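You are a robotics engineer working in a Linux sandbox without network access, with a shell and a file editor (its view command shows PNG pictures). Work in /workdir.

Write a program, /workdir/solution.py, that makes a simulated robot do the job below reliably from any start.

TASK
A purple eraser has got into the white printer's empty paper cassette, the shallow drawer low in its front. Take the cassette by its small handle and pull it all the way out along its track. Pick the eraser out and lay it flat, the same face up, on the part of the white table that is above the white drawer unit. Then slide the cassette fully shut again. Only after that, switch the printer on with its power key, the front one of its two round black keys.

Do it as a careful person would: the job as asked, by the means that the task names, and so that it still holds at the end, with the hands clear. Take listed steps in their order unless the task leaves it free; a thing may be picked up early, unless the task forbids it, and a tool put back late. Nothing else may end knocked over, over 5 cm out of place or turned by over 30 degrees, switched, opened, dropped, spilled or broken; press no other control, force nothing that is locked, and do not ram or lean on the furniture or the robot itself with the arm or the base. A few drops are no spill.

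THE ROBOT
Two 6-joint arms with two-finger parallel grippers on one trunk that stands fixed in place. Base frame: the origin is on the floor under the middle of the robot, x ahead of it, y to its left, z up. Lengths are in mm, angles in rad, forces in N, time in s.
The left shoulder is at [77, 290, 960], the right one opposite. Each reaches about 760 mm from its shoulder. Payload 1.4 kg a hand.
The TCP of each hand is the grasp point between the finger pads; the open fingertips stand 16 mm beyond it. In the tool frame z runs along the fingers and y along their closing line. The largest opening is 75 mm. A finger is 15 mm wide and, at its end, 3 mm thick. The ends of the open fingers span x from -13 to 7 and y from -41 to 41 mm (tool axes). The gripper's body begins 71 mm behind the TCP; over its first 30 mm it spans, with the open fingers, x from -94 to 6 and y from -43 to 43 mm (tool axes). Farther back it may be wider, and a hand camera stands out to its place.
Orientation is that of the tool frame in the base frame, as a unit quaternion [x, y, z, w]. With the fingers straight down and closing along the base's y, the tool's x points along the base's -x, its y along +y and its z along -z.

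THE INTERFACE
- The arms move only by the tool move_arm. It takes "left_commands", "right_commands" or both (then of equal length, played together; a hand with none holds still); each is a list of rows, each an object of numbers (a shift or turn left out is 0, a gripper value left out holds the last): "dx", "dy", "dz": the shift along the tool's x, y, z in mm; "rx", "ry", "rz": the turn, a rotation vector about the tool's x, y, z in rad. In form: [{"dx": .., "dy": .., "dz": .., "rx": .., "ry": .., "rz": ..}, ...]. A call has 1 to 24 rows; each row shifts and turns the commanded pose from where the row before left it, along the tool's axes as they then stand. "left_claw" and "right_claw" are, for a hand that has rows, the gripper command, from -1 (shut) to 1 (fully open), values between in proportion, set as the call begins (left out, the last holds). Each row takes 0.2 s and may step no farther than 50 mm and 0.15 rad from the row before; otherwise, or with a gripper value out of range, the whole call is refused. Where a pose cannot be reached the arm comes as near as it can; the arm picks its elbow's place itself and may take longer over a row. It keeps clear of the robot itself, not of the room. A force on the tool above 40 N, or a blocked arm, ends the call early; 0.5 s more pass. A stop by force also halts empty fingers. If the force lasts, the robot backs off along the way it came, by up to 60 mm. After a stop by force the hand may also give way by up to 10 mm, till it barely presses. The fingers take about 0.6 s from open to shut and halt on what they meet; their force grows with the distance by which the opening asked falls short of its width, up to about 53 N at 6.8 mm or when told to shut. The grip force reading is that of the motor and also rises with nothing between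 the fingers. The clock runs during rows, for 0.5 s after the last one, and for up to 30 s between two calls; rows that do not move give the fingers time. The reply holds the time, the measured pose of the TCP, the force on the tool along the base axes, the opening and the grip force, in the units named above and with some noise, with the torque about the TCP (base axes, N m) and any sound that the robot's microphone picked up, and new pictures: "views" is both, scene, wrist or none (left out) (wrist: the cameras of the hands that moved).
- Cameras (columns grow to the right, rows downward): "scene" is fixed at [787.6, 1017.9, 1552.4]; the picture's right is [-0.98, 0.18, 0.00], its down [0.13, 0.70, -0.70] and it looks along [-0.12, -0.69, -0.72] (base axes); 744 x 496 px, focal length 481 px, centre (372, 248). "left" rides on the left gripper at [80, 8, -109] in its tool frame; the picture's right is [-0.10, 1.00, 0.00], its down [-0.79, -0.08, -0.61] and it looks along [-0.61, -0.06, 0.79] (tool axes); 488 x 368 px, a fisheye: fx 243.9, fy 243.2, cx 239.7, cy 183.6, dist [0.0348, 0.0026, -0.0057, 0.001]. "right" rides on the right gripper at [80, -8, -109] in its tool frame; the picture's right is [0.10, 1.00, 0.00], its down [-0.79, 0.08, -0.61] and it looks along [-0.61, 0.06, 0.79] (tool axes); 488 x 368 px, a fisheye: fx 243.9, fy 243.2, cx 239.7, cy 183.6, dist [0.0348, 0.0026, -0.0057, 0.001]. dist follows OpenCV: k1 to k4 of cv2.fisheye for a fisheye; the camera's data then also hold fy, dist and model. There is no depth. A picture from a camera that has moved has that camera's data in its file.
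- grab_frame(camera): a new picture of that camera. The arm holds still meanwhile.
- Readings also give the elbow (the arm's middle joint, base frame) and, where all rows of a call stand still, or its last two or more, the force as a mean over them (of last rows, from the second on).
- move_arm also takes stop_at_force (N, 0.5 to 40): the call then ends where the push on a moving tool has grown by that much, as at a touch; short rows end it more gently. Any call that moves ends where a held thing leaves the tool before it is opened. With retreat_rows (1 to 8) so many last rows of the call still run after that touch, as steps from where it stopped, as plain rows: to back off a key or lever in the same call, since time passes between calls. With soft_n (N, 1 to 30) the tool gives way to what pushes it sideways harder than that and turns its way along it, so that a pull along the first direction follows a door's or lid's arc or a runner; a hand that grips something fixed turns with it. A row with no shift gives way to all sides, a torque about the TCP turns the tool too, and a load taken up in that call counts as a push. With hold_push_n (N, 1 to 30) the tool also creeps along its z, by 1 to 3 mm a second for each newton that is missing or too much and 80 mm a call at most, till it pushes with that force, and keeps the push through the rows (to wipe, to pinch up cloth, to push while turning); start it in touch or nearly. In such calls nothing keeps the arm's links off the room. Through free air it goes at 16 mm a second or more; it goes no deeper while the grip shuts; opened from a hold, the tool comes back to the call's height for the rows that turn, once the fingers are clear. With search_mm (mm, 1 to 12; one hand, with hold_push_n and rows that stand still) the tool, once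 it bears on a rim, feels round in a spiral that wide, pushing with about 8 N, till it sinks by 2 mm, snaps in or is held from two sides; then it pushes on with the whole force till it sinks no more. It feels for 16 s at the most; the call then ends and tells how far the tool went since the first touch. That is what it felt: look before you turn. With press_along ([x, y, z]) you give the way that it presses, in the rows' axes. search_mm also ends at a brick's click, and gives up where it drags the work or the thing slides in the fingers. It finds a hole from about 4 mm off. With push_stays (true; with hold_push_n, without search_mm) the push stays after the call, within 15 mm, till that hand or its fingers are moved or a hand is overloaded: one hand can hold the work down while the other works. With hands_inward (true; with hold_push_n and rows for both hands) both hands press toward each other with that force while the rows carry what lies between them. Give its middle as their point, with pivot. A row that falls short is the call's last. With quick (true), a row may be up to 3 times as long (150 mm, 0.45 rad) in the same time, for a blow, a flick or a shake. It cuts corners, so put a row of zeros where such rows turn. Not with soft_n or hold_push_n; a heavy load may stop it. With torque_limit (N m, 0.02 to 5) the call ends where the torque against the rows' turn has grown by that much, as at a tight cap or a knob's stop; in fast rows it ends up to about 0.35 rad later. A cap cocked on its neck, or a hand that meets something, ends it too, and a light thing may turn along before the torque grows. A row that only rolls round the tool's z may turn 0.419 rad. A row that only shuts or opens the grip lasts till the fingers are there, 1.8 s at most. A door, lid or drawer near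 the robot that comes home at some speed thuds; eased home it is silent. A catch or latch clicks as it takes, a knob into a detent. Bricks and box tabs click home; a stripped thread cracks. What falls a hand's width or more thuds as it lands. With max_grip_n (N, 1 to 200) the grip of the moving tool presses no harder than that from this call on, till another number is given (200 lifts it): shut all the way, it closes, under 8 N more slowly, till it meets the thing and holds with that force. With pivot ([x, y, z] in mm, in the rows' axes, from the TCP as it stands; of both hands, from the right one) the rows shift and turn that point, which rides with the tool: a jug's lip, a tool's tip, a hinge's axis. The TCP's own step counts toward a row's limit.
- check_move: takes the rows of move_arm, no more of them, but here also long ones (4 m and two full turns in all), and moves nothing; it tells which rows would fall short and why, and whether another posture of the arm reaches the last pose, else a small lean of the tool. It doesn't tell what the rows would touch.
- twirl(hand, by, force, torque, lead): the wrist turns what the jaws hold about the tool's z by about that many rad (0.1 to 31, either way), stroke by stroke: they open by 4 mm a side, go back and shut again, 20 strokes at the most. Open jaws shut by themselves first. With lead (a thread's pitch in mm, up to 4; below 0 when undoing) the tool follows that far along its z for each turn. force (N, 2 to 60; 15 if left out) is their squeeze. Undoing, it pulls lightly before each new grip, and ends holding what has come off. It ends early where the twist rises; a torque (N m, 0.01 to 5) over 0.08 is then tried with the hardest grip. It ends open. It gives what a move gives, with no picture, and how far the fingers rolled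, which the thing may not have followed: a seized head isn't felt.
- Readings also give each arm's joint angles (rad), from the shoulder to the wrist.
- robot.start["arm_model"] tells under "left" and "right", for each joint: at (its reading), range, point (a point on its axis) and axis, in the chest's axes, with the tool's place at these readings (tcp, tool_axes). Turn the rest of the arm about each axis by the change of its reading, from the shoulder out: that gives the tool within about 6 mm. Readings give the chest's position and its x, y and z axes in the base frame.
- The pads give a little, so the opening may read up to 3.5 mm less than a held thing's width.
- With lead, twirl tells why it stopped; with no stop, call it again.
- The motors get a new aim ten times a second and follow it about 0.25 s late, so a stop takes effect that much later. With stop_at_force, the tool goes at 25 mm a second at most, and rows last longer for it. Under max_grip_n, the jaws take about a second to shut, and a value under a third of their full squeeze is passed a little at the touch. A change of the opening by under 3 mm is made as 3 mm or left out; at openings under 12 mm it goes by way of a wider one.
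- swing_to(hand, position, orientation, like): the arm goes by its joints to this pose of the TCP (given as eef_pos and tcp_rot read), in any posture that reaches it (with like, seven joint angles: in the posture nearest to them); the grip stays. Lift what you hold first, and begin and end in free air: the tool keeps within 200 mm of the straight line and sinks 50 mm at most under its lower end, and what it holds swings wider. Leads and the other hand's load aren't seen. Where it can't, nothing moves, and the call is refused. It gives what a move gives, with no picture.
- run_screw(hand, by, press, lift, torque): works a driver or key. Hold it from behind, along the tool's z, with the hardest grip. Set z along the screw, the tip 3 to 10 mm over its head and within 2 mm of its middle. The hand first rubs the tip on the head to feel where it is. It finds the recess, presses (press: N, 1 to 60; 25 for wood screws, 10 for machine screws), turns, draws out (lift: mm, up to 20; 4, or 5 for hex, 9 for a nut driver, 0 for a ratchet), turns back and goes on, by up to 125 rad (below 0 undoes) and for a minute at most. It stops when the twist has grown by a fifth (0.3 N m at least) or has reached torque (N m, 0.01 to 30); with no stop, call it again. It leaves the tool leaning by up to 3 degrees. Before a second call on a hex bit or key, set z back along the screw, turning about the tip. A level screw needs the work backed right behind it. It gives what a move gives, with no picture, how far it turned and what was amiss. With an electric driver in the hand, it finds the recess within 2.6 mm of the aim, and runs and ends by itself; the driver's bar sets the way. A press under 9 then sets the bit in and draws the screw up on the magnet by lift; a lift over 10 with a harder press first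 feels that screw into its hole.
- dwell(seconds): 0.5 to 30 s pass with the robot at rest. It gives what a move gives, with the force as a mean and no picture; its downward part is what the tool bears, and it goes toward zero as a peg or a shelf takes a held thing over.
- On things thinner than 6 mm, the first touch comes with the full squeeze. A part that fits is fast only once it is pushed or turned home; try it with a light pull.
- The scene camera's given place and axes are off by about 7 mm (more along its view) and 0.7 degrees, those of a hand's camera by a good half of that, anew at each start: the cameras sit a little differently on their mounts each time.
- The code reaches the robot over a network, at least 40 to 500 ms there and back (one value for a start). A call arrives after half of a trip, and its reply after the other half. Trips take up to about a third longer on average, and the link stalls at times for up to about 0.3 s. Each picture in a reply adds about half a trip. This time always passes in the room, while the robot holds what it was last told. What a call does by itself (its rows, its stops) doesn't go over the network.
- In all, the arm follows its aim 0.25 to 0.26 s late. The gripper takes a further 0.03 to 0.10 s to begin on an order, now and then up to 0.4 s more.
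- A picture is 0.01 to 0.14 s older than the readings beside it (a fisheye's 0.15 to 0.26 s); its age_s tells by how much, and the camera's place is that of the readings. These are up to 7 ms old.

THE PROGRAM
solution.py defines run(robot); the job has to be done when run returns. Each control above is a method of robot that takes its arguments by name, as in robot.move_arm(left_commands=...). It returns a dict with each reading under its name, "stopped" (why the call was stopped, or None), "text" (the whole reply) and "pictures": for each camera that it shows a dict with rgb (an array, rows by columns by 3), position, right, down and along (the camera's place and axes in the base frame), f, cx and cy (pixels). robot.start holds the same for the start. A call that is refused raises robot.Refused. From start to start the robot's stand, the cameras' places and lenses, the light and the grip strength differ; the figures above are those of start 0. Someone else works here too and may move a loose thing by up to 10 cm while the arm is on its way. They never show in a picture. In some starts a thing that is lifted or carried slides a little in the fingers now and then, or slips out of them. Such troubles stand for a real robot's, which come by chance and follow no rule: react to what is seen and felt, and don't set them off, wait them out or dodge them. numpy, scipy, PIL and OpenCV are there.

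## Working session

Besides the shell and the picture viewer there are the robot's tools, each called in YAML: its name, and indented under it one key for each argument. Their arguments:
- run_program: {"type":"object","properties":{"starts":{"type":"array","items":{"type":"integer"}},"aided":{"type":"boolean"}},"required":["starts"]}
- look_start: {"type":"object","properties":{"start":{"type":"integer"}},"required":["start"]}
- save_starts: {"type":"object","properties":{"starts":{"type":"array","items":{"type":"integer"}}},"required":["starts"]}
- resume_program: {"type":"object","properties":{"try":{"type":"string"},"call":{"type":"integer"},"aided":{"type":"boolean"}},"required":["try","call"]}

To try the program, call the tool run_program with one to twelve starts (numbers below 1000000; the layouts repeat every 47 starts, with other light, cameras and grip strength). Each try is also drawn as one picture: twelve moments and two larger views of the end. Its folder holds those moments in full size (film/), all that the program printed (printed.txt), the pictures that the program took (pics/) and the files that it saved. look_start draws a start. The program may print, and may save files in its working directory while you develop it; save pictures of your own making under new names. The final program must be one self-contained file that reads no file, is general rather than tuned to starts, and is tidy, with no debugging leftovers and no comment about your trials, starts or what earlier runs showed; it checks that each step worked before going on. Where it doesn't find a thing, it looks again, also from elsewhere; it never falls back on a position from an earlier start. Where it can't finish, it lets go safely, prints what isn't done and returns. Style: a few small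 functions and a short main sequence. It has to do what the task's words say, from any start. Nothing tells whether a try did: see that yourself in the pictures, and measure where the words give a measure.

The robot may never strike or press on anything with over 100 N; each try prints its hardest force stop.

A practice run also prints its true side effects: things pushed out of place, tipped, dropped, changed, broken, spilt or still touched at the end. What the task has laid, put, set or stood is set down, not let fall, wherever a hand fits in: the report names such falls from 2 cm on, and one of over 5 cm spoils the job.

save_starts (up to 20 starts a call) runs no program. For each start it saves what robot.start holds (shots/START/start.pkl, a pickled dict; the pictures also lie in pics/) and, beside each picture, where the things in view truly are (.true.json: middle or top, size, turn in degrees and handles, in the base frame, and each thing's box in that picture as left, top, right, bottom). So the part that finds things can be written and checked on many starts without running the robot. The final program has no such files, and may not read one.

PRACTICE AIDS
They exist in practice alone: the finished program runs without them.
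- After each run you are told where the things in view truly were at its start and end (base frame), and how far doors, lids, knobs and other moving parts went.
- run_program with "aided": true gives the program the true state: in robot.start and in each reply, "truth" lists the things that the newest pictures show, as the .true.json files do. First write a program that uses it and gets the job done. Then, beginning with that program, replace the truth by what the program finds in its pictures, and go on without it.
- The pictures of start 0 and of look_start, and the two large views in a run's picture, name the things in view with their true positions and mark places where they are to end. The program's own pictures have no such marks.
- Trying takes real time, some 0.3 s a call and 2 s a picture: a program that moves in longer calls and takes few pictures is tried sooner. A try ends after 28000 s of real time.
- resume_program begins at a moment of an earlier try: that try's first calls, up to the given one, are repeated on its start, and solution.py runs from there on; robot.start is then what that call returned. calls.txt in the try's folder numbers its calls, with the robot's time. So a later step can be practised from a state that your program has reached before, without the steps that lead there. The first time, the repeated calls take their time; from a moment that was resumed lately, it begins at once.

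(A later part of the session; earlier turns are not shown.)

run_program:
  starts: [200,201,202,203,204,205,206,207,208,209,210,211]

```text
start 200: the program ran to its end; ended at 197 s after 139 calls; force stops 0; side effects: none; picture: runs/022_start200/film.png
truly, at the start (base frame, mm): printer paper cassette middle [650.0, -133.0, 770.0], slid to 0.0 (shut 0.0, open 125.0); white table top [650.0, 380.0, 757.0], turned -90.0 degrees; printer power key middle [624.0, -25.0, 817.0], slid to -0.0 (shut 0.0, open 2.0); hole punch lever middle [610.0, 162.0, 815.0], turned to -0.0 degrees (shut 0.0, open 16.0); printer print key middle [664.0, -25.0, 831.0], slid to -0.0 (shut 0.0, open 2.0); hole punch middle [620.0, 160.0, 776.0], turned -100.0 degrees; printer lid middle [684.0, -270.0, 842.0], turned to -0.0 degrees (shut 0.0, open 85.0)
truly, at the end (base frame, mm): printer paper cassette middle [650.0, -133.0, 770.0], slid to 0.1 (shut 0.0, open 125.0); eraser middle [581.0, 419.0, 763.0], turned -89.0 degrees; white table top [650.0, 380.0, 757.0], turned -90.0 degrees; printer power key middle [624.0, -25.0, 817.0], slid to -0.0 (shut 0.0, open 2.0); roll end cap middle [482.0, -552.0, 908.0], turned -90.0 degrees; hole punch lever middle [610.0, 162.0, 815.0], turned to -0.0 degrees (shut 0.0, open 16.0); roll end cap middle [484.0, -604.0, 909.0], turned -90.0 degrees; printer lid middle [684.0, -270.0, 842.0], turned to -0.0 degrees (shut 0.0, open 85.0); hole punch middle [620.0, 160.0, 776.0], turned -100.0 degrees; stapler arm middle [700.0, 348.0, 798.0], turned to -0.0 degrees (shut 0.0, open 9.0); glitter gold vinyl roll middle [646.0, -552.0, 908.0], turned -90.0 degrees; pale vinyl roll middle [663.0, -551.0, 965.0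], turned -90.0 degrees; roll end cap middle [481.0, -686.0, 917.0], turned -90.0 degrees; stapler middle [700.0, 350.0, 773.0], turned -82.0 degrees; transfer printer middle [695.0, -244.0, 813.0], turned -90.0 degrees; pearl vinyl roll middle [668.0, -552.0, 1018.0], turned -90.0 degrees
truly, parts that move: printer paper cassette slides from 0 (shut) to 125 (open) mm: 0 at the start, 0 to 125 on the way, 0.1 at the end; printer power key slides from 0 (shut) to 2 (open) mm: -0 at the start, -0 to 0.6 on the way, -0 at the end; hole punch lever turns from 0 (shut) to 16 (open) degrees: -0 at the start, -0 to -0 on the way, -0 at the end; printer print key slides from 0 (shut) to 2 (open) mm: -0 at the start, -0 to -0 on the way, -0 at the end; printer lid turns from 0 (shut) to 85 (open) degrees: -0 at the start, -0 to -0 on the way, -0 at the end; stapler arm turns from 0 (shut) to 9 (open) degrees: -0 at the start, -0 to -0 on the way, -0 at the end; top white drawer unit drawer slides from 0 (shut) to 265 (open) mm: 0 at the start, 0 to 0 on the way, 0 at the end; swatch book cover turns from 0 (shut) to 180 (open) degrees: -0 at the start, -0 to -0 on the way, -0 at the end

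start 201: the program ran to its end; ended at 284 s after 199 calls; force stops 0; side effects: none; picture: runs/022_start201/film.png
truly, at the start (base frame, mm): printer paper cassette middle [750.0, -133.0, 770.0], slid to 0.0 (shut 0.0, open 125.0); white table top [750.0, 380.0, 757.0], turned -90.0 degrees; printer power key middle [724.0, -25.0, 817.0], slid to -0.0 (shut 0.0, open 2.0); hole punch lever middle [710.0, 162.0, 815.0], turned to -0.0 degrees (shut 0.0, open 16.0)
truly, at the end (base frame, mm): printer paper cassette middle [749.0, -133.0, 770.0], slid to 0.0 (shut 0.0, open 125.0); eraser middle [682.0, 410.0, 763.0], turned 0.0 degrees; white table top [750.0, 380.0, 757.0], turned -90.0 degrees; printer power key middle [724.0, -25.0, 817.0], slid to -0.0 (shut 0.0, open 2.0); roll end cap middle [582.0, -552.0, 908.0], turned -90.0 degrees; roll end cap middle [584.0, -604.0, 909.0], turned -90.0 degrees; hole punch lever middle [710.0, 162.0, 815.0], turned to -0.0 degrees (shut 0.0, open 16.0)
truly, parts that move: printer paper cassette slides from 0 (shut) to 125 (open) mm: 0 at the start, 0 to 125 on the way, 0 at the end; printer power key slides from 0 (shut) to 2 (open) mm: -0 at the start, -0 to 1 on the way, -0 at the end; hole punch lever turns from 0 (shut) to 16 (open) degrees: -0 at the start, -0 to -0 on the way, -0 at the end; printer print key slides from 0 (shut) to 2 (open) mm: -0 at the start, -0 to -0 on the way, -0 at the end; stapler arm turns from 0 (shut) to 9 (open) degrees: -0 at the start, -0 to -0 on the way, -0 at the end; printer lid turns from 0 (shut) to 85 (open) degrees: -0 at the start, -0 to -0 on the way, -0 at the end; top white drawer unit drawer slides from 0 (shut) to 265 (open) mm: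 0 at the start, 0 to 0 on the way, 0 at the end; swatch book cover turns from 0 (shut) to 180 (open) degrees: -0 at the start, -0 to -0 on the way, -0 at the end

start 202: the program ran to its end; ended at 242 s after 167 calls; force stops 0; side effects: none; picture: runs/022_start202/film.png
truly, at the start (base frame, mm): printer paper cassette middle [700.0, -133.0, 770.0], slid to 0.0 (shut 0.0, open 125.0); white table top [700.0, 380.0, 757.0], turned -90.0 degrees; printer power key middle [674.0, -25.0, 817.0], slid to -0.0 (shut 0.0, open 2.0); hole punch lever middle [660.0, 162.0, 815.0], turned to -0.0 degrees (shut 0.0, open 16.0); roll end cap middle [532.0, -552.0, 908.0], turned -90.0 degrees; hole punch middle [670.0, 160.0, 776.0], turned -100.0 degrees; printer print key middle [714.0, -25.0, 831.0], slid to -0.0 (shut 0.0, open 2.0); printer lid middle [734.0, -270.0, 842.0], turned to -0.0 degrees (shut 0.0, open 85.0); roll end cap middle [534.0, -604.0, 909.0], turned -90.0 degrees
truly, at the end (base frame, mm): printer paper cassette middle [700.0, -133.0, 770.0], slid to 0.1 (shut 0.0, open 125.0); eraser middle [626.0, 408.0, 763.0], turned 0.0 degrees; white table top [700.0, 380.0, 757.0], turned -90.0 degrees; printer power key middle [674.0, -25.0, 817.0], slid to -0.0 (shut 0.0, open 2.0); roll end cap middle [532.0, -552.0, 908.0], turned -90.0 degrees; roll end cap middle [534.0, -604.0, 909.0], turned -90.0 degrees; hole punch lever middle [660.0, 162.0, 815.0], turned to -0.0 degrees (shut 0.0, open 16.0); hole punch middle [670.0, 160.0, 776.0], turned -100.0 degrees; printer lid middle [733.0, -270.0, 842.0], turned to -0.0 degrees (shut 0.0, open 85.0); roll end cap middle [531.0, -686.0, 917.0], turned -90.0 degrees
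truly, parts that move: printer paper cassette slides from 0 (shut) to 125 (open) mm: 0 at the start, 0 to 125 on the way, 0.1 at the end; printer power key slides from 0 (shut) to 2 (open) mm: -0 at the start, -0 to 1.2 on the way, -0 at the end; hole punch lever turns from 0 (shut) to 16 (open) degrees: -0 at the start, -0 to -0 on the way, -0 at the end; printer print key slides from 0 (shut) to 2 (open) mm: -0 at the start, -0 to -0 on the way, -0 at the end; printer lid turns from 0 (shut) to 85 (open) degrees: -0 at the start, -0 to -0 on the way, -0 at the end; stapler arm turns from 0 (shut) to 9 (open) degrees: -0 at the start, -0 to -0 on the way, -0 at the end; top white drawer unit drawer slides from 0 (shut) to 265 (open) mm: 0 at the start, 0 to 0 on the way, 0 at the end; swatch book cover turns from 0 (shut) to 180 (open) degrees: -0 at the start, -0 to -0 on the way, -0 at the end

start 203: the program ran to its end; ended at 239 s after 192 calls; force stops 0; side effects: none; picture: runs/022_start203/film.png
truly, at the start (base frame, mm): printer paper cassette middle [750.0, -83.0, 770.0], slid to 0.0 (shut 0.0, open 125.0); white table top [750.0, 430.0, 757.0], turned -90.0 degrees; printer power key middle [724.0, 25.0, 817.0], slid to -0.0 (shut 0.0, open 2.0)
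truly, at the end (base frame, mm): printer paper cassette middle [750.0, -83.0, 770.0], slid to 0.1 (shut 0.0, open 125.0); eraser middle [670.0, 479.0, 763.0], turned 0.0 degrees; white table top [750.0, 430.0, 757.0], turned -90.0 degrees; printer power key middle [724.0, 25.0, 817.0], slid to -0.0 (shut 0.0, open 2.0); roll end cap middle [582.0, -502.0, 908.0], turned -90.0 degrees; roll end cap middle [584.0, -554.0, 909.0], turned -90.0 degrees; hole punch lever middle [710.0, 212.0, 815.0], turned to -0.0 degrees (shut 0.0, open 16.0); roll end cap middle [581.0, -636.0, 917.0], turned -90.0 degrees; roll end cap middle [579.0, -641.0, 857.0], turned -90.0 degrees
truly, parts that move: printer paper cassette slides from 0 (shut) to 125 (open) mm: 0 at the start, 0 to 125 on the way, 0.1 at the end; printer power key slides from 0 (shut) to 2 (open) mm: -0 at the start, -0 to 0.5 on the way, -0 at the end; hole punch lever turns from 0 (shut) to 16 (open) degrees: -0 at the start, -0 to -0 on the way, -0 at the end; printer print key slides from 0 (shut) to 2 (open) mm: -0 at the start, -0 to -0 on the way, -0 at the end; printer lid turns from 0 (shut) to 85 (open) degrees: -0 at the start, -0 to -0 on the way, -0 at the end; stapler arm turns from 0 (shut) to 9 (open) degrees: -0 at the start, -0 to -0 on the way, -0 at the end; top white drawer unit drawer slides from 0 (shut) to 265 (open) mm: 0 at the start, 0 to 0 on the way, 0 at the end; swatch book cover turns from 0 (shut) to 180 (open) degrees: -0 at the start, -0 to -0 on the way, -0 at the end

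start 204: the program ran to its end; ended at 221 s after 138 calls; force stops 0; side effects: none; picture: runs/022_start204/film.png
truly, at the start (base frame, mm): printer paper cassette middle [700.0, -83.0, 770.0], slid to 0.0 (shut 0.0, open 125.0); white table top [700.0, 430.0, 757.0], turned -90.0 degrees; printer power key middle [674.0, 25.0, 817.0], slid to -0.0 (shut 0.0, open 2.0); hole punch lever middle [660.0, 212.0, 815.0], turned to -0.0 degrees (shut 0.0, open 16.0); roll end cap middle [532.0, -502.0, 908.0], turned -90.0 degrees; hole punch middle [670.0, 210.0, 776.0], turned -100.0 degrees
truly, at the end (base frame, mm): printer paper cassette middle [700.0, -83.0, 770.0], slid to 0.1 (shut 0.0, open 125.0); eraser middle [624.0, 472.0, 763.0], turned -90.0 degrees; white table top [700.0, 430.0, 757.0], turned -90.0 degrees; printer power key middle [674.0, 25.0, 817.0], slid to -0.0 (shut 0.0, open 2.0); roll end cap middle [532.0, -502.0, 908.0], turned -90.0 degrees; roll end cap middle [534.0, -554.0, 909.0], turned -90.0 degrees; hole punch lever middle [660.0, 212.0, 815.0], turned to -0.0 degrees (shut 0.0, open 16.0); roll end cap middle [531.0, -636.0, 917.0], turned -90.0 degrees; hole punch middle [670.0, 210.0, 776.0], turned -100.0 degrees; roll end cap middle [529.0, -641.0, 857.0], turned -90.0 degrees; glitter gold vinyl roll middle [696.0, -502.0, 908.0], turned -90.0 degrees; printer lid middle [734.0, -220.0, 842.0], turned to -0.0 degrees (shut 0.0, open 85.0); pale vinyl roll middle [713.0, -501.0, 965.0], turned -90.0 degrees; roll end cap middle [532.0, -690.0, 973.0], turned -90.0 degrees; pearl vinyl roll middle [718.0, -502.0, 1018.0], turned -90.0 degrees; matt red vinyl roll middle [708.0, -505.0, 851.0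], turned -90.0 degrees
truly, parts that move: printer paper cassette slides from 0 (shut) to 125 (open) mm: 0 at the start, 0 to 125 on the way, 0.1 at the end; printer power key slides from 0 (shut) to 2 (open) mm: -0 at the start, -0 to 0.5 on the way, -0 at the end; hole punch lever turns from 0 (shut) to 16 (open) degrees: -0 at the start, -0 to -0 on the way, -0 at the end; printer print key slides from 0 (shut) to 2 (open) mm: -0 at the start, -0 to -0 on the way, -0 at the end; stapler arm turns from 0 (shut) to 9 (open) degrees: -0 at the start, -0 to -0 on the way, -0 at the end; printer lid turns from 0 (shut) to 85 (open) degrees: -0 at the start, -0 to -0 on the way, -0 at the end; top white drawer unit drawer slides from 0 (shut) to 265 (open) mm: 0 at the start, 0 to 0 on the way, 0 at the end; swatch book cover turns from 0 (shut) to 180 (open) degrees: -0 at the start, -0 to -0 on the way, -0 at the end

start 205: the program ran to its end; ended at 204 s after 140 calls; force stops 0; side effects: none; picture: runs/022_start205/film.png
truly, at the start (base frame, mm): printer paper cassette middle [650.0, -133.0, 770.0], slid to 0.0 (shut 0.0, open 125.0); white table top [650.0, 380.0, 757.0], turned -90.0 degrees; printer power key middle [624.0, -25.0, 817.0], slid to -0.0 (shut 0.0, open 2.0); printer lid middle [684.0, -270.0, 842.0], turned to -0.0 degrees (shut 0.0, open 85.0); roll end cap middle [482.0, -552.0, 908.0], turned -90.0 degrees; hole punch lever middle [610.0, 162.0, 815.0], turned to -0.0 degrees (shut 0.0, open 16.0); printer print key middle [664.0, -25.0, 831.0], slid to -0.0 (shut 0.0, open 2.0); transfer printer middle [695.0, -244.0, 813.0], turned -90.0 degrees; hole punch middle [620.0, 160.0, 776.0], turned -100.0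 degrees; roll end cap middle [484.0, -604.0, 909.0], turned -90.0 degrees
truly, at the end (base frame, mm): printer paper cassette middle [649.0, -133.0, 770.0], slid to 0.1 (shut 0.0, open 125.0); eraser middle [574.0, 413.0, 763.0], turned -89.0 degrees; white table top [650.0, 380.0, 757.0], turned -90.0 degrees; printer power key middle [623.0, -26.0, 817.0], slid to -0.0 (shut 0.0, open 2.0); roll end cap middle [482.0, -552.0, 908.0], turned -90.0 degrees; hole punch lever middle [610.0, 162.0, 815.0], turned to -0.0 degrees (shut 0.0, open 16.0); roll end cap middle [484.0, -604.0, 909.0], turned -90.0 degrees; printer lid middle [683.0, -270.0, 842.0], turned to -0.0 degrees (shut 0.0, open 85.0); hole punch middle [620.0, 160.0, 776.0], turned -100.0 degrees; stapler arm middle [700.0, 348.0, 798.0], turned to -0.0 degrees (shut 0.0, open 9.0); glitter gold vinyl roll middle [646.0, -552.0, 908.0], turned -90.0 degrees; pale vinyl roll middle [663.0, -551.0, 965.0], turned -90.0 degrees; roll end cap middle [481.0, -686.0, 917.0], turned -90.0 degrees; transfer printer middle [695.0, -244.0, 813.0], turned -90.0 degrees; stapler middle [700.0, 350.0, 773.0], turned -82.0 degrees; pearl vinyl roll middle [668.0, -552.0, 1018.0], turned -90.0 degrees
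truly, parts that move: printer paper cassette slides from 0 (shut) to 125 (open) mm: 0 at the start, 0 to 125 on the way, 0.1 at the end; printer power key slides from 0 (shut) to 2 (open) mm: -0 at the start, -0 to 0.6 on the way, -0 at the end; printer lid turns from 0 (shut) to 85 (open) degrees: -0 at the start, -0 to -0 on the way, -0 at the end; hole punch lever turns from 0 (shut) to 16 (open) degrees: -0 at the start, -0 to -0 on the way, -0 at the end; printer print key slides from 0 (shut) to 2 (open) mm: -0 at the start, -0 to -0 on the way, -0 at the end; stapler arm turns from 0 (shut) to 9 (open) degrees: -0 at the start, -0 to -0 on the way, -0 at the end; top white drawer unit drawer slides from 0 (shut) to 265 (open) mm: 0 at the start, 0 to 0 on the way, 0 at the end; swatch book cover turns from 0 (shut) to 180 (open) degrees: -0 at the start, -0 to -0 on the way, -0 at the end

start 206: the program ran to its end; ended at 266 s after 198 calls; force stops 0; side effects: none; picture: runs/022_start206/film.png
truly, at the start (base frame, mm): printer paper cassette middle [750.0, -133.0, 770.0], slid to 0.0 (shut 0.0, open 125.0); white table top [750.0, 380.0, 757.0], turned -90.0 degrees; printer power key middle [724.0, -25.0, 817.0], slid to -0.0 (shut 0.0, open 2.0)
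truly, at the end (base frame, mm): printer paper cassette middle [749.0, -133.0, 770.0], slid to 0.1 (shut 0.0, open 125.0); eraser middle [674.0, 398.0, 763.0], turned 0.0 degrees; white table top [750.0, 380.0, 757.0], turned -90.0 degrees; printer power key middle [723.0, -26.0, 817.0], slid to -0.0 (shut 0.0, open 2.0); roll end cap middle [582.0, -552.0, 908.0], turned -90.0 degrees; roll end cap middle [584.0, -604.0, 909.0], turned -90.0 degrees; hole punch lever middle [710.0, 162.0, 815.0], turned to -0.0 degrees (shut 0.0, open 16.0)
truly, parts that move: printer paper cassette slides from 0 (shut) to 125 (open) mm: 0 at the start, 0 to 125 on the way, 0.1 at the end; printer power key slides from 0 (shut) to 2 (open) mm: -0 at the start, -0 to 0.6 on the way, -0 at the end; hole punch lever turns from 0 (shut) to 16 (open) degrees: -0 at the start, -0 to -0 on the way, -0 at the end; printer print key slides from 0 (shut) to 2 (open) mm: -0 at the start, -0 to -0 on the way, -0 at the end; stapler arm turns from 0 (shut) to 9 (open) degrees: -0 at the start, -0 to -0 on the way, -0 at the end; printer lid turns from 0 (shut) to 85 (open) degrees: -0 at the start, -0 to -0 on the way, -0 at the end; top white drawer unit drawer slides from 0 (shut) to 265 (open) mm: 0 at the start, 0 to 0 on the way, 0 at the end; swatch book cover turns from 0 (shut) to 180 (open) degrees: -0 at the start, -0 to -0 on the way, -0 at the end

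start 207: the program ran to its end; ended at 197 s after 138 calls; force stops 0; side effects: none; picture: runs/022_start207/film.png
truly, at the start (base frame, mm): printer paper cassette middle [700.0, -133.0, 770.0], slid to 0.0 (shut 0.0, open 125.0); white table top [700.0, 380.0, 757.0], turned -90.0 degrees; printer power key middle [674.0, -25.0, 817.0], slid to -0.0 (shut 0.0, open 2.0); roll end cap middle [532.0, -552.0, 908.0], turned -90.0 degrees; roll end cap middle [534.0, -604.0, 909.0], turned -90.0 degrees; roll end cap middle [531.0, -686.0, 917.0], turned -90.0 degrees; roll end cap middle [532.0, -740.0, 973.0], turned -90.0 degrees; roll end cap middle [529.0, -691.0, 857.0], turned -90.0 degrees; roll end cap middle [542.0, -744.0, 1027.0], turned -90.0 degrees; roll end cap middle [536.0, -746.0, 911.0], turned -90.0 degrees; hole punch lever middle [660.0, 162.0, 815.0], turned to -0.0 degrees (shut 0.0, open 16.0)
truly, at the end (base frame, mm): printer paper cassette middle [699.0, -133.0, 770.0], slid to 0.1 (shut 0.0, open 125.0); eraser middle [628.0, 418.0, 763.0], turned -1.0 degrees; white table top [700.0, 380.0, 757.0], turned -90.0 degrees; printer power key middle [674.0, -25.0, 817.0], slid to -0.0 (shut 0.0, open 2.0); roll end cap middle [532.0, -552.0, 908.0], turned -90.0 degrees; roll end cap middle [534.0, -604.0, 909.0], turned -90.0 degrees; hole punch lever middle [660.0, 162.0, 815.0], turned to -0.0 degrees (shut 0.0, open 16.0); hole punch middle [670.0, 160.0, 776.0], turned -100.0 degrees; printer lid middle [733.0, -270.0, 842.0], turned to -0.0 degrees (shut 0.0, open 85.0); roll end cap middle [531.0, -686.0, 917.0], turned -90.0 degrees; glitter gold vinyl roll middle [696.0, -552.0, 908.0], turned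 -90.0 degrees
truly, parts that move: printer paper cassette slides from 0 (shut) to 125 (open) mm: 0 at the start, 0 to 125 on the way, 0.1 at the end; printer power key slides from 0 (shut) to 2 (open) mm: -0 at the start, -0 to 0.7 on the way, -0 at the end; hole punch lever turns from 0 (shut) to 16 (open) degrees: -0 at the start, -0 to -0 on the way, -0 at the end; printer print key slides from 0 (shut) to 2 (open) mm: -0 at the start, -0 to -0 on the way, -0 at the end; stapler arm turns from 0 (shut) to 9 (open) degrees: -0 at the start, -0 to -0 on the way, -0 at the end; printer lid turns from 0 (shut) to 85 (open) degrees: -0 at the start, -0 to -0 on the way, -0 at the end; top white drawer unit drawer slides from 0 (shut) to 265 (open) mm: 0 at the start, 0 to 0 on the way, 0 at the end; swatch book cover turns from 0 (shut) to 180 (open) degrees: -0 at the start, -0 to -0 on the way, -0 at the end

start 208: the program ran to its end; ended at 318 s after 212 calls; force stops 0; side effects: none; picture: runs/022_start208/film.png
truly, at the start (base frame, mm): printer paper cassette middle [750.0, -83.0, 770.0], slid to 0.0 (shut 0.0, open 125.0); white table top [750.0, 430.0, 757.0], turned -90.0 degrees; printer power key middle [724.0, 25.0, 817.0], slid to -0.0 (shut 0.0, open 2.0); hole punch lever middle [710.0, 212.0, 815.0], turned to -0.0 degrees (shut 0.0, open 16.0)
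truly, at the end (base frame, mm): printer paper cassette middle [749.0, -83.0, 770.0], slid to 0.1 (shut 0.0, open 125.0); eraser middle [667.0, 483.0, 763.0], turned 1.0 degrees; white table top [750.0, 430.0, 757.0], turned -90.0 degrees; printer power key middle [724.0, 25.0, 817.0], slid to -0.0 (shut 0.0, open 2.0); roll end cap middle [584.0, -554.0, 909.0], turned -90.0 degrees; hole punch lever middle [710.0, 212.0, 815.0], turned to -0.0 degrees (shut 0.0, open 16.0); roll end cap middle [581.0, -636.0, 917.0], turned -90.0 degrees; roll end cap middle [579.0, -641.0, 857.0], turned -90.0 degrees
truly, parts that move: printer paper cassette slides from 0 (shut) to 125 (open) mm: 0 at the start, 0 to 125 on the way, 0.1 at the end; printer power key slides from 0 (shut) to 2 (open) mm: -0 at the start, -0 to 0.5 on the way, -0 at the end; hole punch lever turns from 0 (shut) to 16 (open) degrees: -0 at the start, -0 to -0 on the way, -0 at the end; printer print key slides from 0 (shut) to 2 (open) mm: -0 at the start, -0 to -0 on the way, -0 at the end; printer lid turns from 0 (shut) to 85 (open) degrees: -0 at the start, -0 to -0 on the way, -0 at the end; stapler arm turns from 0 (shut) to 9 (open) degrees: -0 at the start, -0 to -0 on the way, -0 at the end; top white drawer unit drawer slides from 0 (shut) to 265 (open) mm: 0 at the start, 0 to 0 on the way, 0 at the end; swatch book cover turns from 0 (shut) to 180 (open) degrees: -0 at the start, -0 to -0 on the way, -0 at the end

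start 209: the program ran to its end; ended at 241 s after 131 calls; force stops 0; side effects: none; picture: runs/022_start209/film.png
truly, at the start (base frame, mm): printer paper cassette middle [700.0, -83.0, 770.0], slid to 0.0 (shut 0.0, open 125.0); white table top [700.0, 430.0, 757.0], turned -90.0 degrees; printer power key middle [674.0, 25.0, 817.0], slid to -0.0 (shut 0.0, open 2.0); hole punch lever middle [660.0, 212.0, 815.0], turned to -0.0 degrees (shut 0.0, open 16.0); roll end cap middle [532.0, -502.0, 908.0], turned -90.0 degrees; hole punch middle [670.0, 210.0, 776.0], turned -100.0 degrees; printer print key middle [714.0, 25.0, 831.0], slid to -0.0 (shut 0.0, open 2.0)
truly, at the end (base frame, mm): printer paper cassette middle [700.0, -83.0, 770.0], slid to 0.1 (shut 0.0, open 125.0); eraser middle [623.0, 466.0, 763.0], turned -90.0 degrees; white table top [700.0, 430.0, 757.0], turned -90.0 degrees; printer power key middle [674.0, 25.0, 817.0], slid to -0.0 (shut 0.0, open 2.0); roll end cap middle [532.0, -502.0, 908.0], turned -90.0 degrees; roll end cap middle [534.0, -554.0, 909.0], turned -90.0 degrees; hole punch lever middle [660.0, 212.0, 815.0], turned to -0.0 degrees (shut 0.0, open 16.0); roll end cap middle [531.0, -636.0, 917.0], turned -90.0 degrees; hole punch middle [670.0, 210.0, 776.0], turned -100.0 degrees; roll end cap middle [529.0, -641.0, 857.0], turned -90.0 degrees; glitter gold vinyl roll middle [696.0, -502.0, 908.0], turned -90.0 degrees; printer lid middle [734.0, -220.0, 842.0], turned to -0.0 degrees (shut 0.0, open 85.0); pale vinyl roll middle [713.0, -501.0, 965.0], turned -90.0 degrees; roll end cap middle [532.0, -690.0, 973.0], turned -90.0 degrees; pearl vinyl roll middle [718.0, -502.0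, 1018.0], turned -90.0 degrees; matt red vinyl roll middle [708.0, -505.0, 851.0], turned -90.0 degrees
truly, parts that move: printer paper cassette slides from 0 (shut) to 125 (open) mm: 0 at the start, 0 to 125 on the way, 0.1 at the end; printer power key slides from 0 (shut) to 2 (open) mm: -0 at the start, -0 to 1.1 on the way, -0 at the end; hole punch lever turns from 0 (shut) to 16 (open) degrees: -0 at the start, -0 to -0 on the way, -0 at the end; printer print key slides from 0 (shut) to 2 (open) mm: -0 at the start, -0 to -0 on the way, -0 at the end; stapler arm turns from 0 (shut) to 9 (open) degrees: -0 at the start, -0 to -0 on the way, -0 at the end; printer lid turns from 0 (shut) to 85 (open) degrees: -0 at the start, -0 to -0 on the way, -0 at the end; top white drawer unit drawer slides from 0 (shut) to 265 (open) mm: 0 at the start, 0 to 0 on the way, 0 at the end; swatch book cover turns from 0 (shut) to 180 (open) degrees: -0 at the start, -0 to -0 on the way, -0 at the end

start 210: the program ran to its end; ended at 203 s after 148 calls; force stops 0; side effects: none; picture: runs/022_start210/film.png
truly, at the start (base frame, mm): printer paper cassette middle [650.0, -133.0, 770.0], slid to 0.0 (shut 0.0, open 125.0); white table top [650.0, 380.0, 757.0], turned -90.0 degrees; printer power key middle [624.0, -25.0, 817.0], slid to -0.0 (shut 0.0, open 2.0); hole punch lever middle [610.0, 162.0, 815.0], turned to -0.0 degrees (shut 0.0, open 16.0); printer print key middle [664.0, -25.0, 831.0], slid to -0.0 (shut 0.0, open 2.0); printer lid middle [684.0, -270.0, 842.0], turned to -0.0 degrees (shut 0.0, open 85.0); roll end cap middle [482.0, -552.0, 908.0], turned -90.0 degrees
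truly, at the end (base frame, mm): printer paper cassette middle [650.0, -133.0, 770.0], slid to 0.0 (shut 0.0, open 125.0); eraser middle [574.0, 409.0, 763.0], turned -89.0 degrees; white table top [650.0, 380.0, 757.0], turned -90.0 degrees; printer power key middle [624.0, -25.0, 817.0], slid to -0.0 (shut 0.0, open 2.0); roll end cap middle [482.0, -552.0, 908.0], turned -90.0 degrees; roll end cap middle [484.0, -604.0, 909.0], turned -90.0 degrees; hole punch lever middle [610.0, 162.0, 815.0], turned to -0.0 degrees (shut 0.0, open 16.0); printer lid middle [683.0, -270.0, 842.0], turned to -0.0 degrees (shut 0.0, open 85.0); hole punch middle [620.0, 160.0, 776.0], turned -100.0 degrees; glitter gold vinyl roll middle [646.0, -552.0, 908.0], turned -90.0 degrees; stapler arm middle [700.0, 348.0, 798.0], turned to -0.0 degrees (shut 0.0, open 9.0); pale vinyl roll middle [663.0, -551.0, 965.0], turned -90.0 degrees; roll end cap middle [481.0, -686.0, 917.0], turned -90.0 degrees; pearl vinyl roll middle [668.0, -552.0, 1018.0], turned -90.0 degrees; transfer printer middle [695.0, -244.0, 813.0], turned -90.0 degrees; stapler middle [700.0, 350.0, 773.0], turned -82.0 degrees
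truly, parts that move: printer paper cassette slides from 0 (shut) to 125 (open) mm: 0 at the start, 0 to 125 on the way, 0 at the end; printer power key slides from 0 (shut) to 2 (open) mm: -0 at the start, -0 to 0.5 on the way, -0 at the end; hole punch lever turns from 0 (shut) to 16 (open) degrees: -0 at the start, -0 to -0 on the way, -0 at the end; printer print key slides from 0 (shut) to 2 (open) mm: -0 at the start, -0 to -0 on the way, -0 at the end; printer lid turns from 0 (shut) to 85 (open) degrees: -0 at the start, -0 to -0 on the way, -0 at the end; stapler arm turns from 0 (shut) to 9 (open) degrees: -0 at the start, -0 to -0 on the way, -0 at the end; top white drawer unit drawer slides from 0 (shut) to 265 (open) mm: 0 at the start, 0 to 0 on the way, 0 at the end; swatch book cover turns from 0 (shut) to 180 (open) degrees: -0 at the start, -0 to -0 on the way, -0 at the end

start 211: the program ran to its end; ended at 263 s after 183 calls; force stops 0; side effects: none; picture: runs/022_start211/film.png
truly, at the start (base frame, mm): printer paper cassette middle [750.0, -133.0, 770.0], slid to 0.0 (shut 0.0, open 125.0); white table top [750.0, 380.0, 757.0], turned -90.0 degrees; printer power key middle [724.0, -25.0, 817.0], slid to -0.0 (shut 0.0, open 2.0); roll end cap middle [582.0, -552.0, 908.0], turned -90.0 degrees
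truly, at the end (base frame, mm): printer paper cassette middle [750.0, -133.0, 770.0], slid to 0.1 (shut 0.0, open 125.0); eraser middle [679.0, 422.0, 763.0], turned 1.0 degrees; white table top [750.0, 380.0, 757.0], turned -90.0 degrees; printer power key middle [724.0, -25.0, 817.0], slid to -0.0 (shut 0.0, open 2.0); roll end cap middle [582.0, -552.0, 908.0], turned -90.0 degrees; roll end cap middle [584.0, -604.0, 909.0], turned -90.0 degrees; hole punch lever middle [710.0, 162.0, 815.0], turned to -0.0 degrees (shut 0.0, open 16.0)
truly, parts that move: printer paper cassette slides from 0 (shut) to 125 (open) mm: 0 at the start, 0 to 125 on the way, 0.1 at the end; printer power key slides from 0 (shut) to 2 (open) mm: -0 at the start, -0 to 0.6 on the way, -0 at the end; hole punch lever turns from 0 (shut) to 16 (open) degrees: -0 at the start, -0 to -0 on the way, -0 at the end; printer print key slides from 0 (shut) to 2 (open) mm: -0 at the start, -0 to -0 on the way, -0 at the end; stapler arm turns from 0 (shut) to 9 (open) degrees: -0 at the start, -0 to -0 on the way, -0 at the end; printer lid turns from 0 (shut) to 85 (open) degrees: -0 at the start, -0 to -0 on the way, -0 at the end; top white drawer unit drawer slides from 0 (shut) to 265 (open) mm: 0 at the start, 0 to 0 on the way, 0 at the end; swatch book cover turns from 0 (shut) to 180 (open) degrees: -0 at the start, -0 to -0 on the way, -0 at the end
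```

```bash
cd /workdir && ls runs | tail -15 && ls runs/022_start200 runs/022_start200/pics | head -80 && wc -l solution.py
```

```text
021_start159
021_start172
021_start176
022_start200
022_start201
022_start202
022_start203
022_start204
022_start205
022_start206
022_start207
022_start208
022_start209
022_start210
022_start211
runs/022_start200:
calls.txt
film
film.png
pics
printed.txt
solution.py

runs/022_start200/pics:
000_left.json
000_left.png
000_right.json
000_right.png
000_scene.json
000_scene.png
002_left.json
002_left.png
006_right.json
006_right.png
009_right.json
009_right.png
013_left.json
013_left.png
015_left.json
015_left.png
018_left.json
018_left.png
020_left.json
020_left.png
025_right.json
025_right.png
028_right.json
028_right.png
048_right.json
048_right.png
054_left.json
054_left.png
058_left.json
058_left.png
106_left.json
106_left.png
111_right.json
111_right.png
113_right.json
113_right.png
127_right.json
127_right.png
133_right.json
133_right.png
136_right.json
136_right.png
138_right.json
138_right.png
161_right.json
161_right.png
164_right.json
164_right.png
166_right.json
166_right.png
1082 solution.py
```

```bash
cd /workdir && cmp solution.py runs/022_start200/solution.py && echo same; sed -n 1,400p solution.py
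```

```text
same
"""Take the eraser out of the printer's cassette, shut the cassette and switch the printer on.

Places are given in the desk frame: the base frame's axes and heights, with x and y counted from
the handle of the shut cassette. Each hand finds that frame by fitting the edges of the printer
and the table to its camera's pictures, which also takes out the error of its own readings.
"""
from collections import namedtuple
from contextlib import suppress
from itertools import product

import cv2
import numpy as np
from scipy.spatial.transform import Rotation


class Trouble(Exception):
    """A step could not be done."""


def unit(v):
    v = np.asarray(v, float)
    return v / np.maximum(np.linalg.norm(v, axis=-1, keepdims=True), 1e-9)


def turn(rotvec):
    return Rotation.from_rotvec(rotvec).as_matrix()


def turn_between(first, second):
    """Rotation vector, in outer axes, that takes the first set of axes to the second."""
    return Rotation.from_matrix(second @ first.T).as_rotvec()


def attitude(pitch, yaw=0, roll=0):
    """Tool axes: fingers raised by pitch from straight down, heading yaw, rolled (degrees)."""
    return Rotation.from_euler("ZYZ", [yaw, 180 - pitch, roll], degrees=True).as_matrix()


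def heading(yaw):
    return np.array([np.cos(np.radians(yaw)), np.sin(np.radians(yaw)), 0.0])


# ---------------------------------------------------------------- shapes of the things (mm)

X, Y, Z = np.eye(3)
TABLE_TOP, TABLE_FRONT = 757.0, -78.5
HANDLE, TRAVEL = np.array([0.0, 0.0, 776.0]), 125.0
TRAY_FLOOR, TRAY_RIM, TRAY_SIDE = 769.0, 783.5, 75.5
POWER_KEY, PRINT_KEY = np.array([58.0, 108.0, 819.0]), np.array([98.0, 108.0, 833.0])
DISPLAY = np.array([148.0, 108.3, 847.7])
KEY_UP, KEY_RADIUS, KEY_HEIGHT = unit([-0.33, 0, 0.944]), 9.5, 3.3
ERASER_LENGTH, ERASER_WIDTH, ERASER_HEIGHT = 62.0, 22.0, 12.0
SLEEVE_LENGTH, SLEEVE_OFFSET = 38.0, 10.8

DARK, BLUE, GREEN, PURPLE = range(4)
EDGE = np.dtype([("at", float, 3), ("along", float, 3), ("facing", float, 3),
                 ("tone", int), ("slides", float)])


def line(a, b, tone=DARK, facing=(0, 0, 0), slides=0, count=None):
    """Sample points of an edge that has more of its tone on the left, going from a to b."""
    a, b = np.array(a, float), np.array(b, float)
    count = count or int(np.clip(1.6 * np.linalg.norm(b - a) ** 0.5, 3, 60))
    return np.array([(a + (b - a) * (i + 0.5) / count, unit(b - a), facing, tone, slides)
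                     for i in range(count)], EDGE)


def key_outline(top):
    """The far half of a black key's top rim and the near half of its foot."""
    angles = np.arange(16) * np.pi / 8
    outward = np.outer(np.cos(angles), np.cross(Y, KEY_UP)) + np.outer(np.sin(angles), Y)
    return np.array([(top + KEY_RADIUS * o - drop * KEY_UP, np.cross(KEY_UP, o), side * o, DARK, 0)
                     for o in outward for drop, side in ((0, -1), (KEY_HEIGHT, 1))], EDGE)


DESK_EDGES = np.concatenate([
    # table: front edge and middle leg
    line((TABLE_FRONT, -560, 741.5), (TABLE_FRONT, 700, 741.5), DARK, -X),
    line((-55.4, 14.8, 730), (-55.4, 14.8, 200), DARK, -X),
    line((-55.4, 32.9, 200), (-55.4, 32.9, 730), DARK, -X),
    # printer: slot, lid, key panel, display and keys
    line((22.8, 80, 790), (22.8, -270, 790), DARK, -X),
    line((23.1, 80.9, 806.5), (219.1, 80.9, 875), DARK, Y),
    line((223.8, -350, 881), (223.8, 78, 881), BLUE, KEY_UP),
    line((159, -355.6, 859.8), (21, -355.6, 811.8), DARK, KEY_UP),
    line((219.6, 83.8, 870.2), (25.6, 83.8, 803.2), DARK, Y),
    line((222.3, 88, 870.7), (222.3, 128, 870.7), BLUE, KEY_UP),
    line((23, 86, 762.5), (23, 128, 762.5), DARK, -X),
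    line((141.5, 88.5, 845.1), (153.5, 88.5, 849.3), GREEN, KEY_UP),
    line((155.1, 89, 850.7), (155.1, 128, 850.7), GREEN, KEY_UP),
    line((153.4, 127.7, 849.6), (141.4, 127.7, 845.4), GREEN, KEY_UP),
    line((141.2, 128, 845.3), (141.2, 89, 845.3), GREEN, KEY_UP),
    key_outline(POWER_KEY),
    key_outline(PRINT_KEY),
    # cassette: handle, front panel and left wall
    line((2.4, -29, 778.2), (2.4, 29, 778.2), BLUE, -X, 1),
    line((-2.2, 29, 773.8), (-2.2, -29, 773.8), BLUE, -X, 1),
    line((17.8, 77, 783.5), (17.8, -77, 783.5), DARK, Z, 1),
    line((16.8, -77, 765.9), (16.8, 77, 765.9), DARK, -X, 1),
    line((24.9, 77, 783.5), (24.9, -77, 783.5), DARK, Z, 1),
    line((16.4, -78.4, 782), (16.4, -78.4, 766), DARK, -X, 1),
    line((17.6, 79.9, 766), (17.6, 79.9, 782), DARK, -X, 1),
    line((30, 79.3, 766.3), (140, 79.3, 766.3), DARK, Y, 1),
])


UNIT_WIDTH = 474.0
UNIT_EDGES = np.concatenate([
    line((-95, UNIT_WIDTH / 2, 300), (-95, UNIT_WIDTH / 2, 670)),
    line((-90, UNIT_WIDTH / 2, 680), (-30, UNIT_WIDTH / 2, 680)),
    line((-30, -UNIT_WIDTH / 2, 680), (-90, -UNIT_WIDTH / 2, 680)),
    line((-95, -UNIT_WIDTH / 2, 670), (-95, -UNIT_WIDTH / 2, 300)),
])


def sleeve_half():
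    """One end and one long side of the eraser's purple sleeve, about the middle of its foot."""
    a, b = np.array([(-SLEEVE_LENGTH, -ERASER_WIDTH, 0), (SLEEVE_LENGTH, -ERASER_WIDTH, 0)]) / 2
    top = Z * ERASER_HEIGHT
    return np.concatenate([line(b + top, top - a, PURPLE, count=7), line(a + top, b + top, PURPLE, Y, count=10),
                           line(a, b, PURPLE, -Y, count=10), line(b, b + top, PURPLE, -Y, count=4),
                           line(a + top, a, PURPLE, -Y, count=4)])


def placed(edges, position, yaw=0):
    """The edges turned by yaw about z and moved to that position."""
    moved, axes = edges.copy(), turn(Z * np.radians(yaw))
    for field in ("at", "along", "facing"):
        moved[field] = edges[field] @ axes.T
    moved["at"] += position
    return moved


SLEEVE_EDGES = np.concatenate([sleeve_half(), placed(sleeve_half(), 0, 180)])


def box(low, high, *more_faces):
    """A convex solid as rows of outward normal and distance."""
    faces = np.c_[np.vstack([np.eye(3), -np.eye(3)]), np.r_[high, np.negative(low)]]
    return np.vstack([faces, *more_faces])


SLOPE = KEY_UP @ [22.7, 0, 800.6]
TABLE = box((TABLE_FRONT, -700, 741), (280, 900, TABLE_TOP))
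PRINTER = [box((22.5, -355, TABLE_TOP), (223, 132, 900), np.r_[KEY_UP, SLOPE]),
           box((21, -355, 800), (223, 80, 900), np.r_[KEY_UP, SLOPE + 11])]
LID_LIP = box((13, -225, 798), (23, -48, 812))
OVER_SLOT = [PRINTER[1], LID_LIP, box((22.5, -355, 786), (223, 132, 800))]


def cassette_block(slide):
    return box((17 - slide, -79, 765), (160 - slide, 79, 783))


def cassette_walls(slide):
    return [box((-3 - slide, -79, 765), (28 - slide, 79, TRAY_RIM)),
            box((17 - slide, TRAY_SIDE, 765), (45, 80, TRAY_RIM)),
            box((17 - slide, -80, 765), (45, -TRAY_SIDE, TRAY_RIM))]


def distance(points, solids):
    """How far each point lies, at the least, outside all the solids."""
    return np.min([(points @ s[:, :3].T - s[:, 3]).max(-1) for s in solids], axis=0)


def hidden(eye, points, solids, margin):
    """Which points have a solid, shrunk by the margin, between them and the eye."""
    blocked = np.zeros(len(points), bool)
    for faces in solids:
        rate = (points - eye) @ faces[:, :3].T
        t = (faces[:, 3] - margin - faces[:, :3] @ eye) / np.where(np.abs(rate) < 1e-9, 1e-9, rate)
        blocked |= np.where(rate < 0, t, 0).max(1) < np.where(rate >= 0, t, 1).min(1).clip(max=1)
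    return blocked


def finger_edges(opening):
    """Outline of the open fingers as their camera sees it, in the tool frame."""
    outline = [((7.8, 21.2, -51.1), (7.8, 6.25, -15.1), 10), ((7.8, 6.25, -15.1), (7.4, 1.7, 11.9), 10),
               ((7.4, 1.2, 11.9), (7.4, 0.5, 11.9), 3), ((-10, 0, 10.9), (-45.6, 0.6, -39), 10)]
    lines = []
    for (a, b, count), side in product(outline, (1, -1)):
        ends = (np.array([a, b]) + Y * opening / 2) * [1, side, 1]
        lines.append(line(*ends[::side], count=count))
    return np.concatenate(lines)


# ---------------------------------------------------------------- seeing

class Picture:
    """A fisheye picture with the measures of tone in which edges are sought."""

    def __init__(self, shot):
        self.centre, self.focal = np.array([shot["cx"], shot["cy"]]), np.array([shot["f"], shot["fy"]])
        self.bend = np.r_[shot["dist"][::-1], 1.0]
        rgb = cv2.GaussianBlur(shot["rgb"].astype(np.float32), (0, 0), 0.7)
        self.grey = rgb @ np.float32([0.25, 0.5, 0.25])
        smooth, white = cv2.GaussianBlur(rgb, (0, 0), 0.9), np.float32(np.percentile(self.grey, 75))
        self.colour = r, g, b = np.log(smooth + 12).transpose(2, 0, 1)
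        self.tones = np.vstack([-self.grey / (0.7 * white), 3 * (b - r), 4 * g - 2 * (r + b),
                                smooth @ np.float32([6, -12, 6]) / white])
        self.covered = np.zeros(self.grey.shape, np.uint8)

    def project(self, points):
        off_axis = np.hypot(points[..., :1], points[..., 1:2]) + 1e-9
        angle = np.arctan2(off_axis, points[..., 2:])
        scale = angle * np.polyval(self.bend, angle ** 2) / off_axis
        return self.centre + self.focal * points[..., :2] * scale

    def ray(self, pixel):
        flat = (pixel - self.centre) / self.focal
        angle = radius = np.linalg.norm(flat)
        for _ in range(6):
            angle = radius / np.polyval(self.bend, angle ** 2)
        return np.r_[np.sin(angle) * unit(flat), np.cos(angle)]

    def shows(self, pixels):
        """Which pixels lie inside the picture and are not covered by the hand."""
        limit = np.array(self.grey.shape[::-1]) - 5
        inside = (pixels > 4).all(1) & (pixels < limit).all(1)
        inside &= np.linalg.norm((pixels - self.centre) / self.focal, axis=1) < 1.03
        u, v = pixels.clip(0, limit).round().astype(int).T
        return inside & (self.covered[v, u] == 0)

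    def match(self, points, tangents, tones, reach):
        """For edge points in camera axes: pixel, normal, offset of the best edge near by, its weight."""
        pixels = self.project(points)
        normals = unit(self.project(points + 0.1 * tangents) - pixels)[:, ::-1] * [1, -1]
        steps = np.arange(-reach - 1, reach + 1.01, 0.5)
        u, v = (pixels[:, None] + steps[:, None] * normals[:, None]).transpose(2, 0, 1)
        v = v.clip(0, len(self.grey) - 1) + len(self.grey) * tones[:, None]
        profile = cv2.remap(self.tones, np.float32(u), np.float32(v), cv2.INTER_LINEAR,
                            borderMode=cv2.BORDER_REPLICATE)
        rise = profile[:, 2:] - profile[:, :-2]
        before, here, after, steps = rise[:, :-2], rise[:, 1:-1], rise[:, 2:], steps[2:-2]
        peaks = np.where((here >= before) & (here >= after), here, 0).clip(0)
        pick = (np.tanh(peaks / 0.12) * np.exp(-0.5 * (steps / reach) ** 2)).argmax(1)
        before, here, after, peak = (a[np.arange(len(pick)), pick] for a in (before, here, after, peaks))
        between = (0.25 * (after - before) / np.maximum(2 * here - before - after, 1e-6)).clip(-0.25, 0.25)
        return pixels, normals, steps[pick] + between, np.tanh((peak - 0.015).clip(0) / 0.06)

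    def support(self, points, tangents, tones):
        """From 0 to 1 for each edge point: how well the picture bears it out."""
        if not len(points):
            return np.zeros(1)
        _, _, offsets, weights = self.match(points, tangents, tones, 2)
        return weights * np.exp(-0.5 * (offsets / 0.9) ** 2)


Fit = namedtuple("Fit", "score share x")


def best(fits):
    return max(fits, key=lambda fit: fit.score)


def fit_edges(picture, visible, seen, x, expected, spread):
    """Vary x till the edges visible(x), put in camera axes by seen(x, edges), lie on the picture's."""
    for reach in (10, 7, 5, 3, 2, 2):
        edges = visible(x)
        if len(edges) < 20:
            return Fit(-np.inf, 0.0, x)
        pixels, normals, offsets, weights = picture.match(*seen(x, edges), edges["tone"], reach)
        slopes = 1e3 * np.array([((picture.project(seen(x + d, edges)[0]) - pixels) * normals).sum(1)
                                 for d in np.diag(spread * 1e-3)])
        step = np.zeros(len(x))
        for _ in range(5):
            trusted = slopes * weights / (1 + ((offsets - step @ slopes) / (0.3 * reach)) ** 2) / (reach / 2) ** 2
            step = np.linalg.solve(trusted @ slopes.T + np.eye(len(x)), trusted @ offsets - (x - expected) / spread)
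        x = x + step * spread
    edges = visible(x)
    support = picture.support(*seen(x, edges), edges["tone"])
    return Fit((support - 0.25).sum() - 0.5 * (((x - expected) / spread) ** 2).sum(), support.mean(), x)


def scattered(x, spread, count):
    """x itself and values strewn round it."""
    return x + np.r_[[0 * spread], 0.7 * spread * np.random.default_rng(0).standard_normal((count, len(x)))]


def fit_mount(picture, mount, opening):
    """Where the camera truly sits on its hand, from the fingers' outline; x is its place and axes."""
    edges = finger_edges(opening)

    def moved(x):
        return mount[0] + mount[1] @ x[:3], mount[1] @ turn(x[3:])

    def seen(x, edges):
        eye, axes = moved(x)
        return (edges["at"] - eye) @ axes, edges["along"] @ axes

    given, spread = np.zeros(6), np.array([4, 4, 8, 0.005, 0.005, 0.005])
    fit = best(fit_edges(picture, lambda x: edges, seen, x, given, spread) for x in scattered(given, 1.5 * spread, 60))
    return fit._replace(x=moved(fit.x))


class View:
    """A hand camera's picture placed in the desk frame.

    x holds the shift and the turn from the hand's read pose to its true one, and the cassette's slide.
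    """

    SPREAD = np.array([10, 10, 10, 0.045, 0.045, 0.045, 3])

    def __init__(self, picture, read_pose, mount, opening, x):
        self.picture, self.read_pose, self.mount, self.x = picture, read_pose, mount, x
        self.located = False
        finger = np.array([(8, 0, 16), (8, 3, 16), (-10, 0, 14), (8, 7, -15), (8, 30, -56),
                           (-70, 0, -56), (8, 0, -56)]) + Y * opening / 2
        body = np.array(list(product((-50, 8), (-48, 0, 48), (-56, -125))))
        for part in (finger, finger * [1, -1, 1], body):
            hull = cv2.convexHull(np.int32(picture.project((part - mount[0]) @ mount[1])))
            cv2.fillConvexPoly(picture.covered, hull, 1)
            cv2.polylines(picture.covered, [hull], True, 1, 8)

    def camera(self, x):
        tool = turn(x[3:6]) @ self.read_pose[1]
        return self.read_pose[0] + x[:3] + tool @ self.mount[0], tool @ self.mount[1]

    def pixels(self, x, points):
        eye, axes = self.camera(x)
        return self.picture.project((points - eye) @ axes)

    def point(self, x, pixel, height):
        """Where the line of sight through a pixel reaches that height."""
        eye, axes = self.camera(x)
        ray = axes @ self.picture.ray(pixel)
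        return eye + ray * (height - eye[2]) / min(ray[2], -1e-3)

    def sample(self, image, points):
        """An image's values at a grid of points."""
        u, v = np.float32(self.pixels(self.x, points)).transpose(2, 0, 1)
        return cv2.remap(image, u, v, cv2.INTER_LINEAR)

    def brightness(self, points):
        return np.log(self.sample(self.picture.grey, points) + 12)

    def seen(self, x, edges):
        eye, axes = self.camera(x)
        return (edges["at"] - np.outer(edges["slides"] * x[6], X) - eye) @ axes, edges["along"] @ axes

    def in_sight(self, x, edges, solids, margin=2):
        eye, points = self.camera(x)[0], edges["at"] - np.outer(edges["slides"] * x[6], X)
        facing = ((eye - points) * edges["facing"]).sum(1) >= 0
        return facing & ~hidden(eye, points, solids, margin) & self.picture.shows(self.pixels(x, points))

    def visible(self, x, edges=DESK_EDGES):
        return edges[self.in_sight(x, edges, [TABLE, *PRINTER, cassette_block(x[6])])]

    def support(self, x, edges):
        edges = self.visible(x, edges)
        return self.picture.support(*self.seen(x, edges), edges["tone"])

    def key_guesses(self):
        """Values of x that put the two keys on a pair of small dark spots."""
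        grey = self.picture.grey
        dark = grey < 0.6 * cv2.morphologyEx(grey, cv2.MORPH_CLOSE, np.ones((33, 33)))
        _, _, stats, centres = cv2.connectedComponentsWithStats(np.uint8(dark & (self.picture.covered == 0)))
        spots = [c for c, (_, _, w, h, area) in zip(centres, stats) if 12 < area < 1500 and area > 0.45 * w * h]
        guesses = []
        for x, spot in product(scattered(self.x, 1.3 * self.SPREAD, 200) if len(spots) > 1 else [], spots):
            x = x + np.r_[POWER_KEY - self.point(x, spot, POWER_KEY[2]), np.zeros(4)]
            size = np.linalg.norm(self.pixels(x, PRINT_KEY) - spot)
            miss = np.linalg.norm(spots - self.pixels(x, PRINT_KEY), axis=1).min()
            if miss < 0.25 * size:
                guesses.append((self.support(x, DESK_EDGES).mean(), x))
        return [x for _, x in sorted(guesses, key=lambda guess: -guess[0])[:80]]

    def fit(self, start, expected):
        return fit_edges(self.picture, self.visible, self.seen, start, expected, self.SPREAD)

    def locate(self):
        """Fit the desk, near where it is expected or else by the printer's keys, and adopt a good fit."""
        fit = best(self.fit(x, self.x) for x in scattered(self.x, self.SPREAD, 30))
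        if fit.share < 0.66:
            fit = best([fit] + [self.fit(x, np.r_[x[:2], self.x[2:]]) for x in self.key_guesses()])
        cassette = DESK_EDGES[DESK_EDGES["slides"] > 0]
        other = max((np.r_[fit.x[:6], slide] for slide in np.arange(0, TRAVEL + 1)),
                    key=lambda x: (self.support(x, cassette) - 0.25).sum())
        if abs(other[6] - fit.x[6]) > 2:
            rival = best(self.fit(x, other) for x in scattered(other, self.SPREAD, 10))
            fit = rival if rival.score > self.fit(fit.x, fit.x).score + 8 else fit
        self.located = fit.share > 0.52 and fit.score > (20 if fit.share > 0.62 else 35)
        if self.located:
            self.x = fit.x
        return fit


Eraser = namedtuple("Eraser", "foot yaw lettered")


def purple_spots(picture):
    """The middle of each purple patch."""
    r, g, b = picture.colour
    purple = ((r + b) / 2 - g > 0.17) & (r - g > 0.05) & (b - g > 0.03)
    _, _, stats, centres = cv2.connectedComponentsWithStats(np.uint8(purple))
    return [c for c, area in zip(centres[1:], stats[1:, 4]) if area > 40]


def unhidden(view, edges):
    """Which of the eraser's edges neither the printer nor the cassette's walls hide."""
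```

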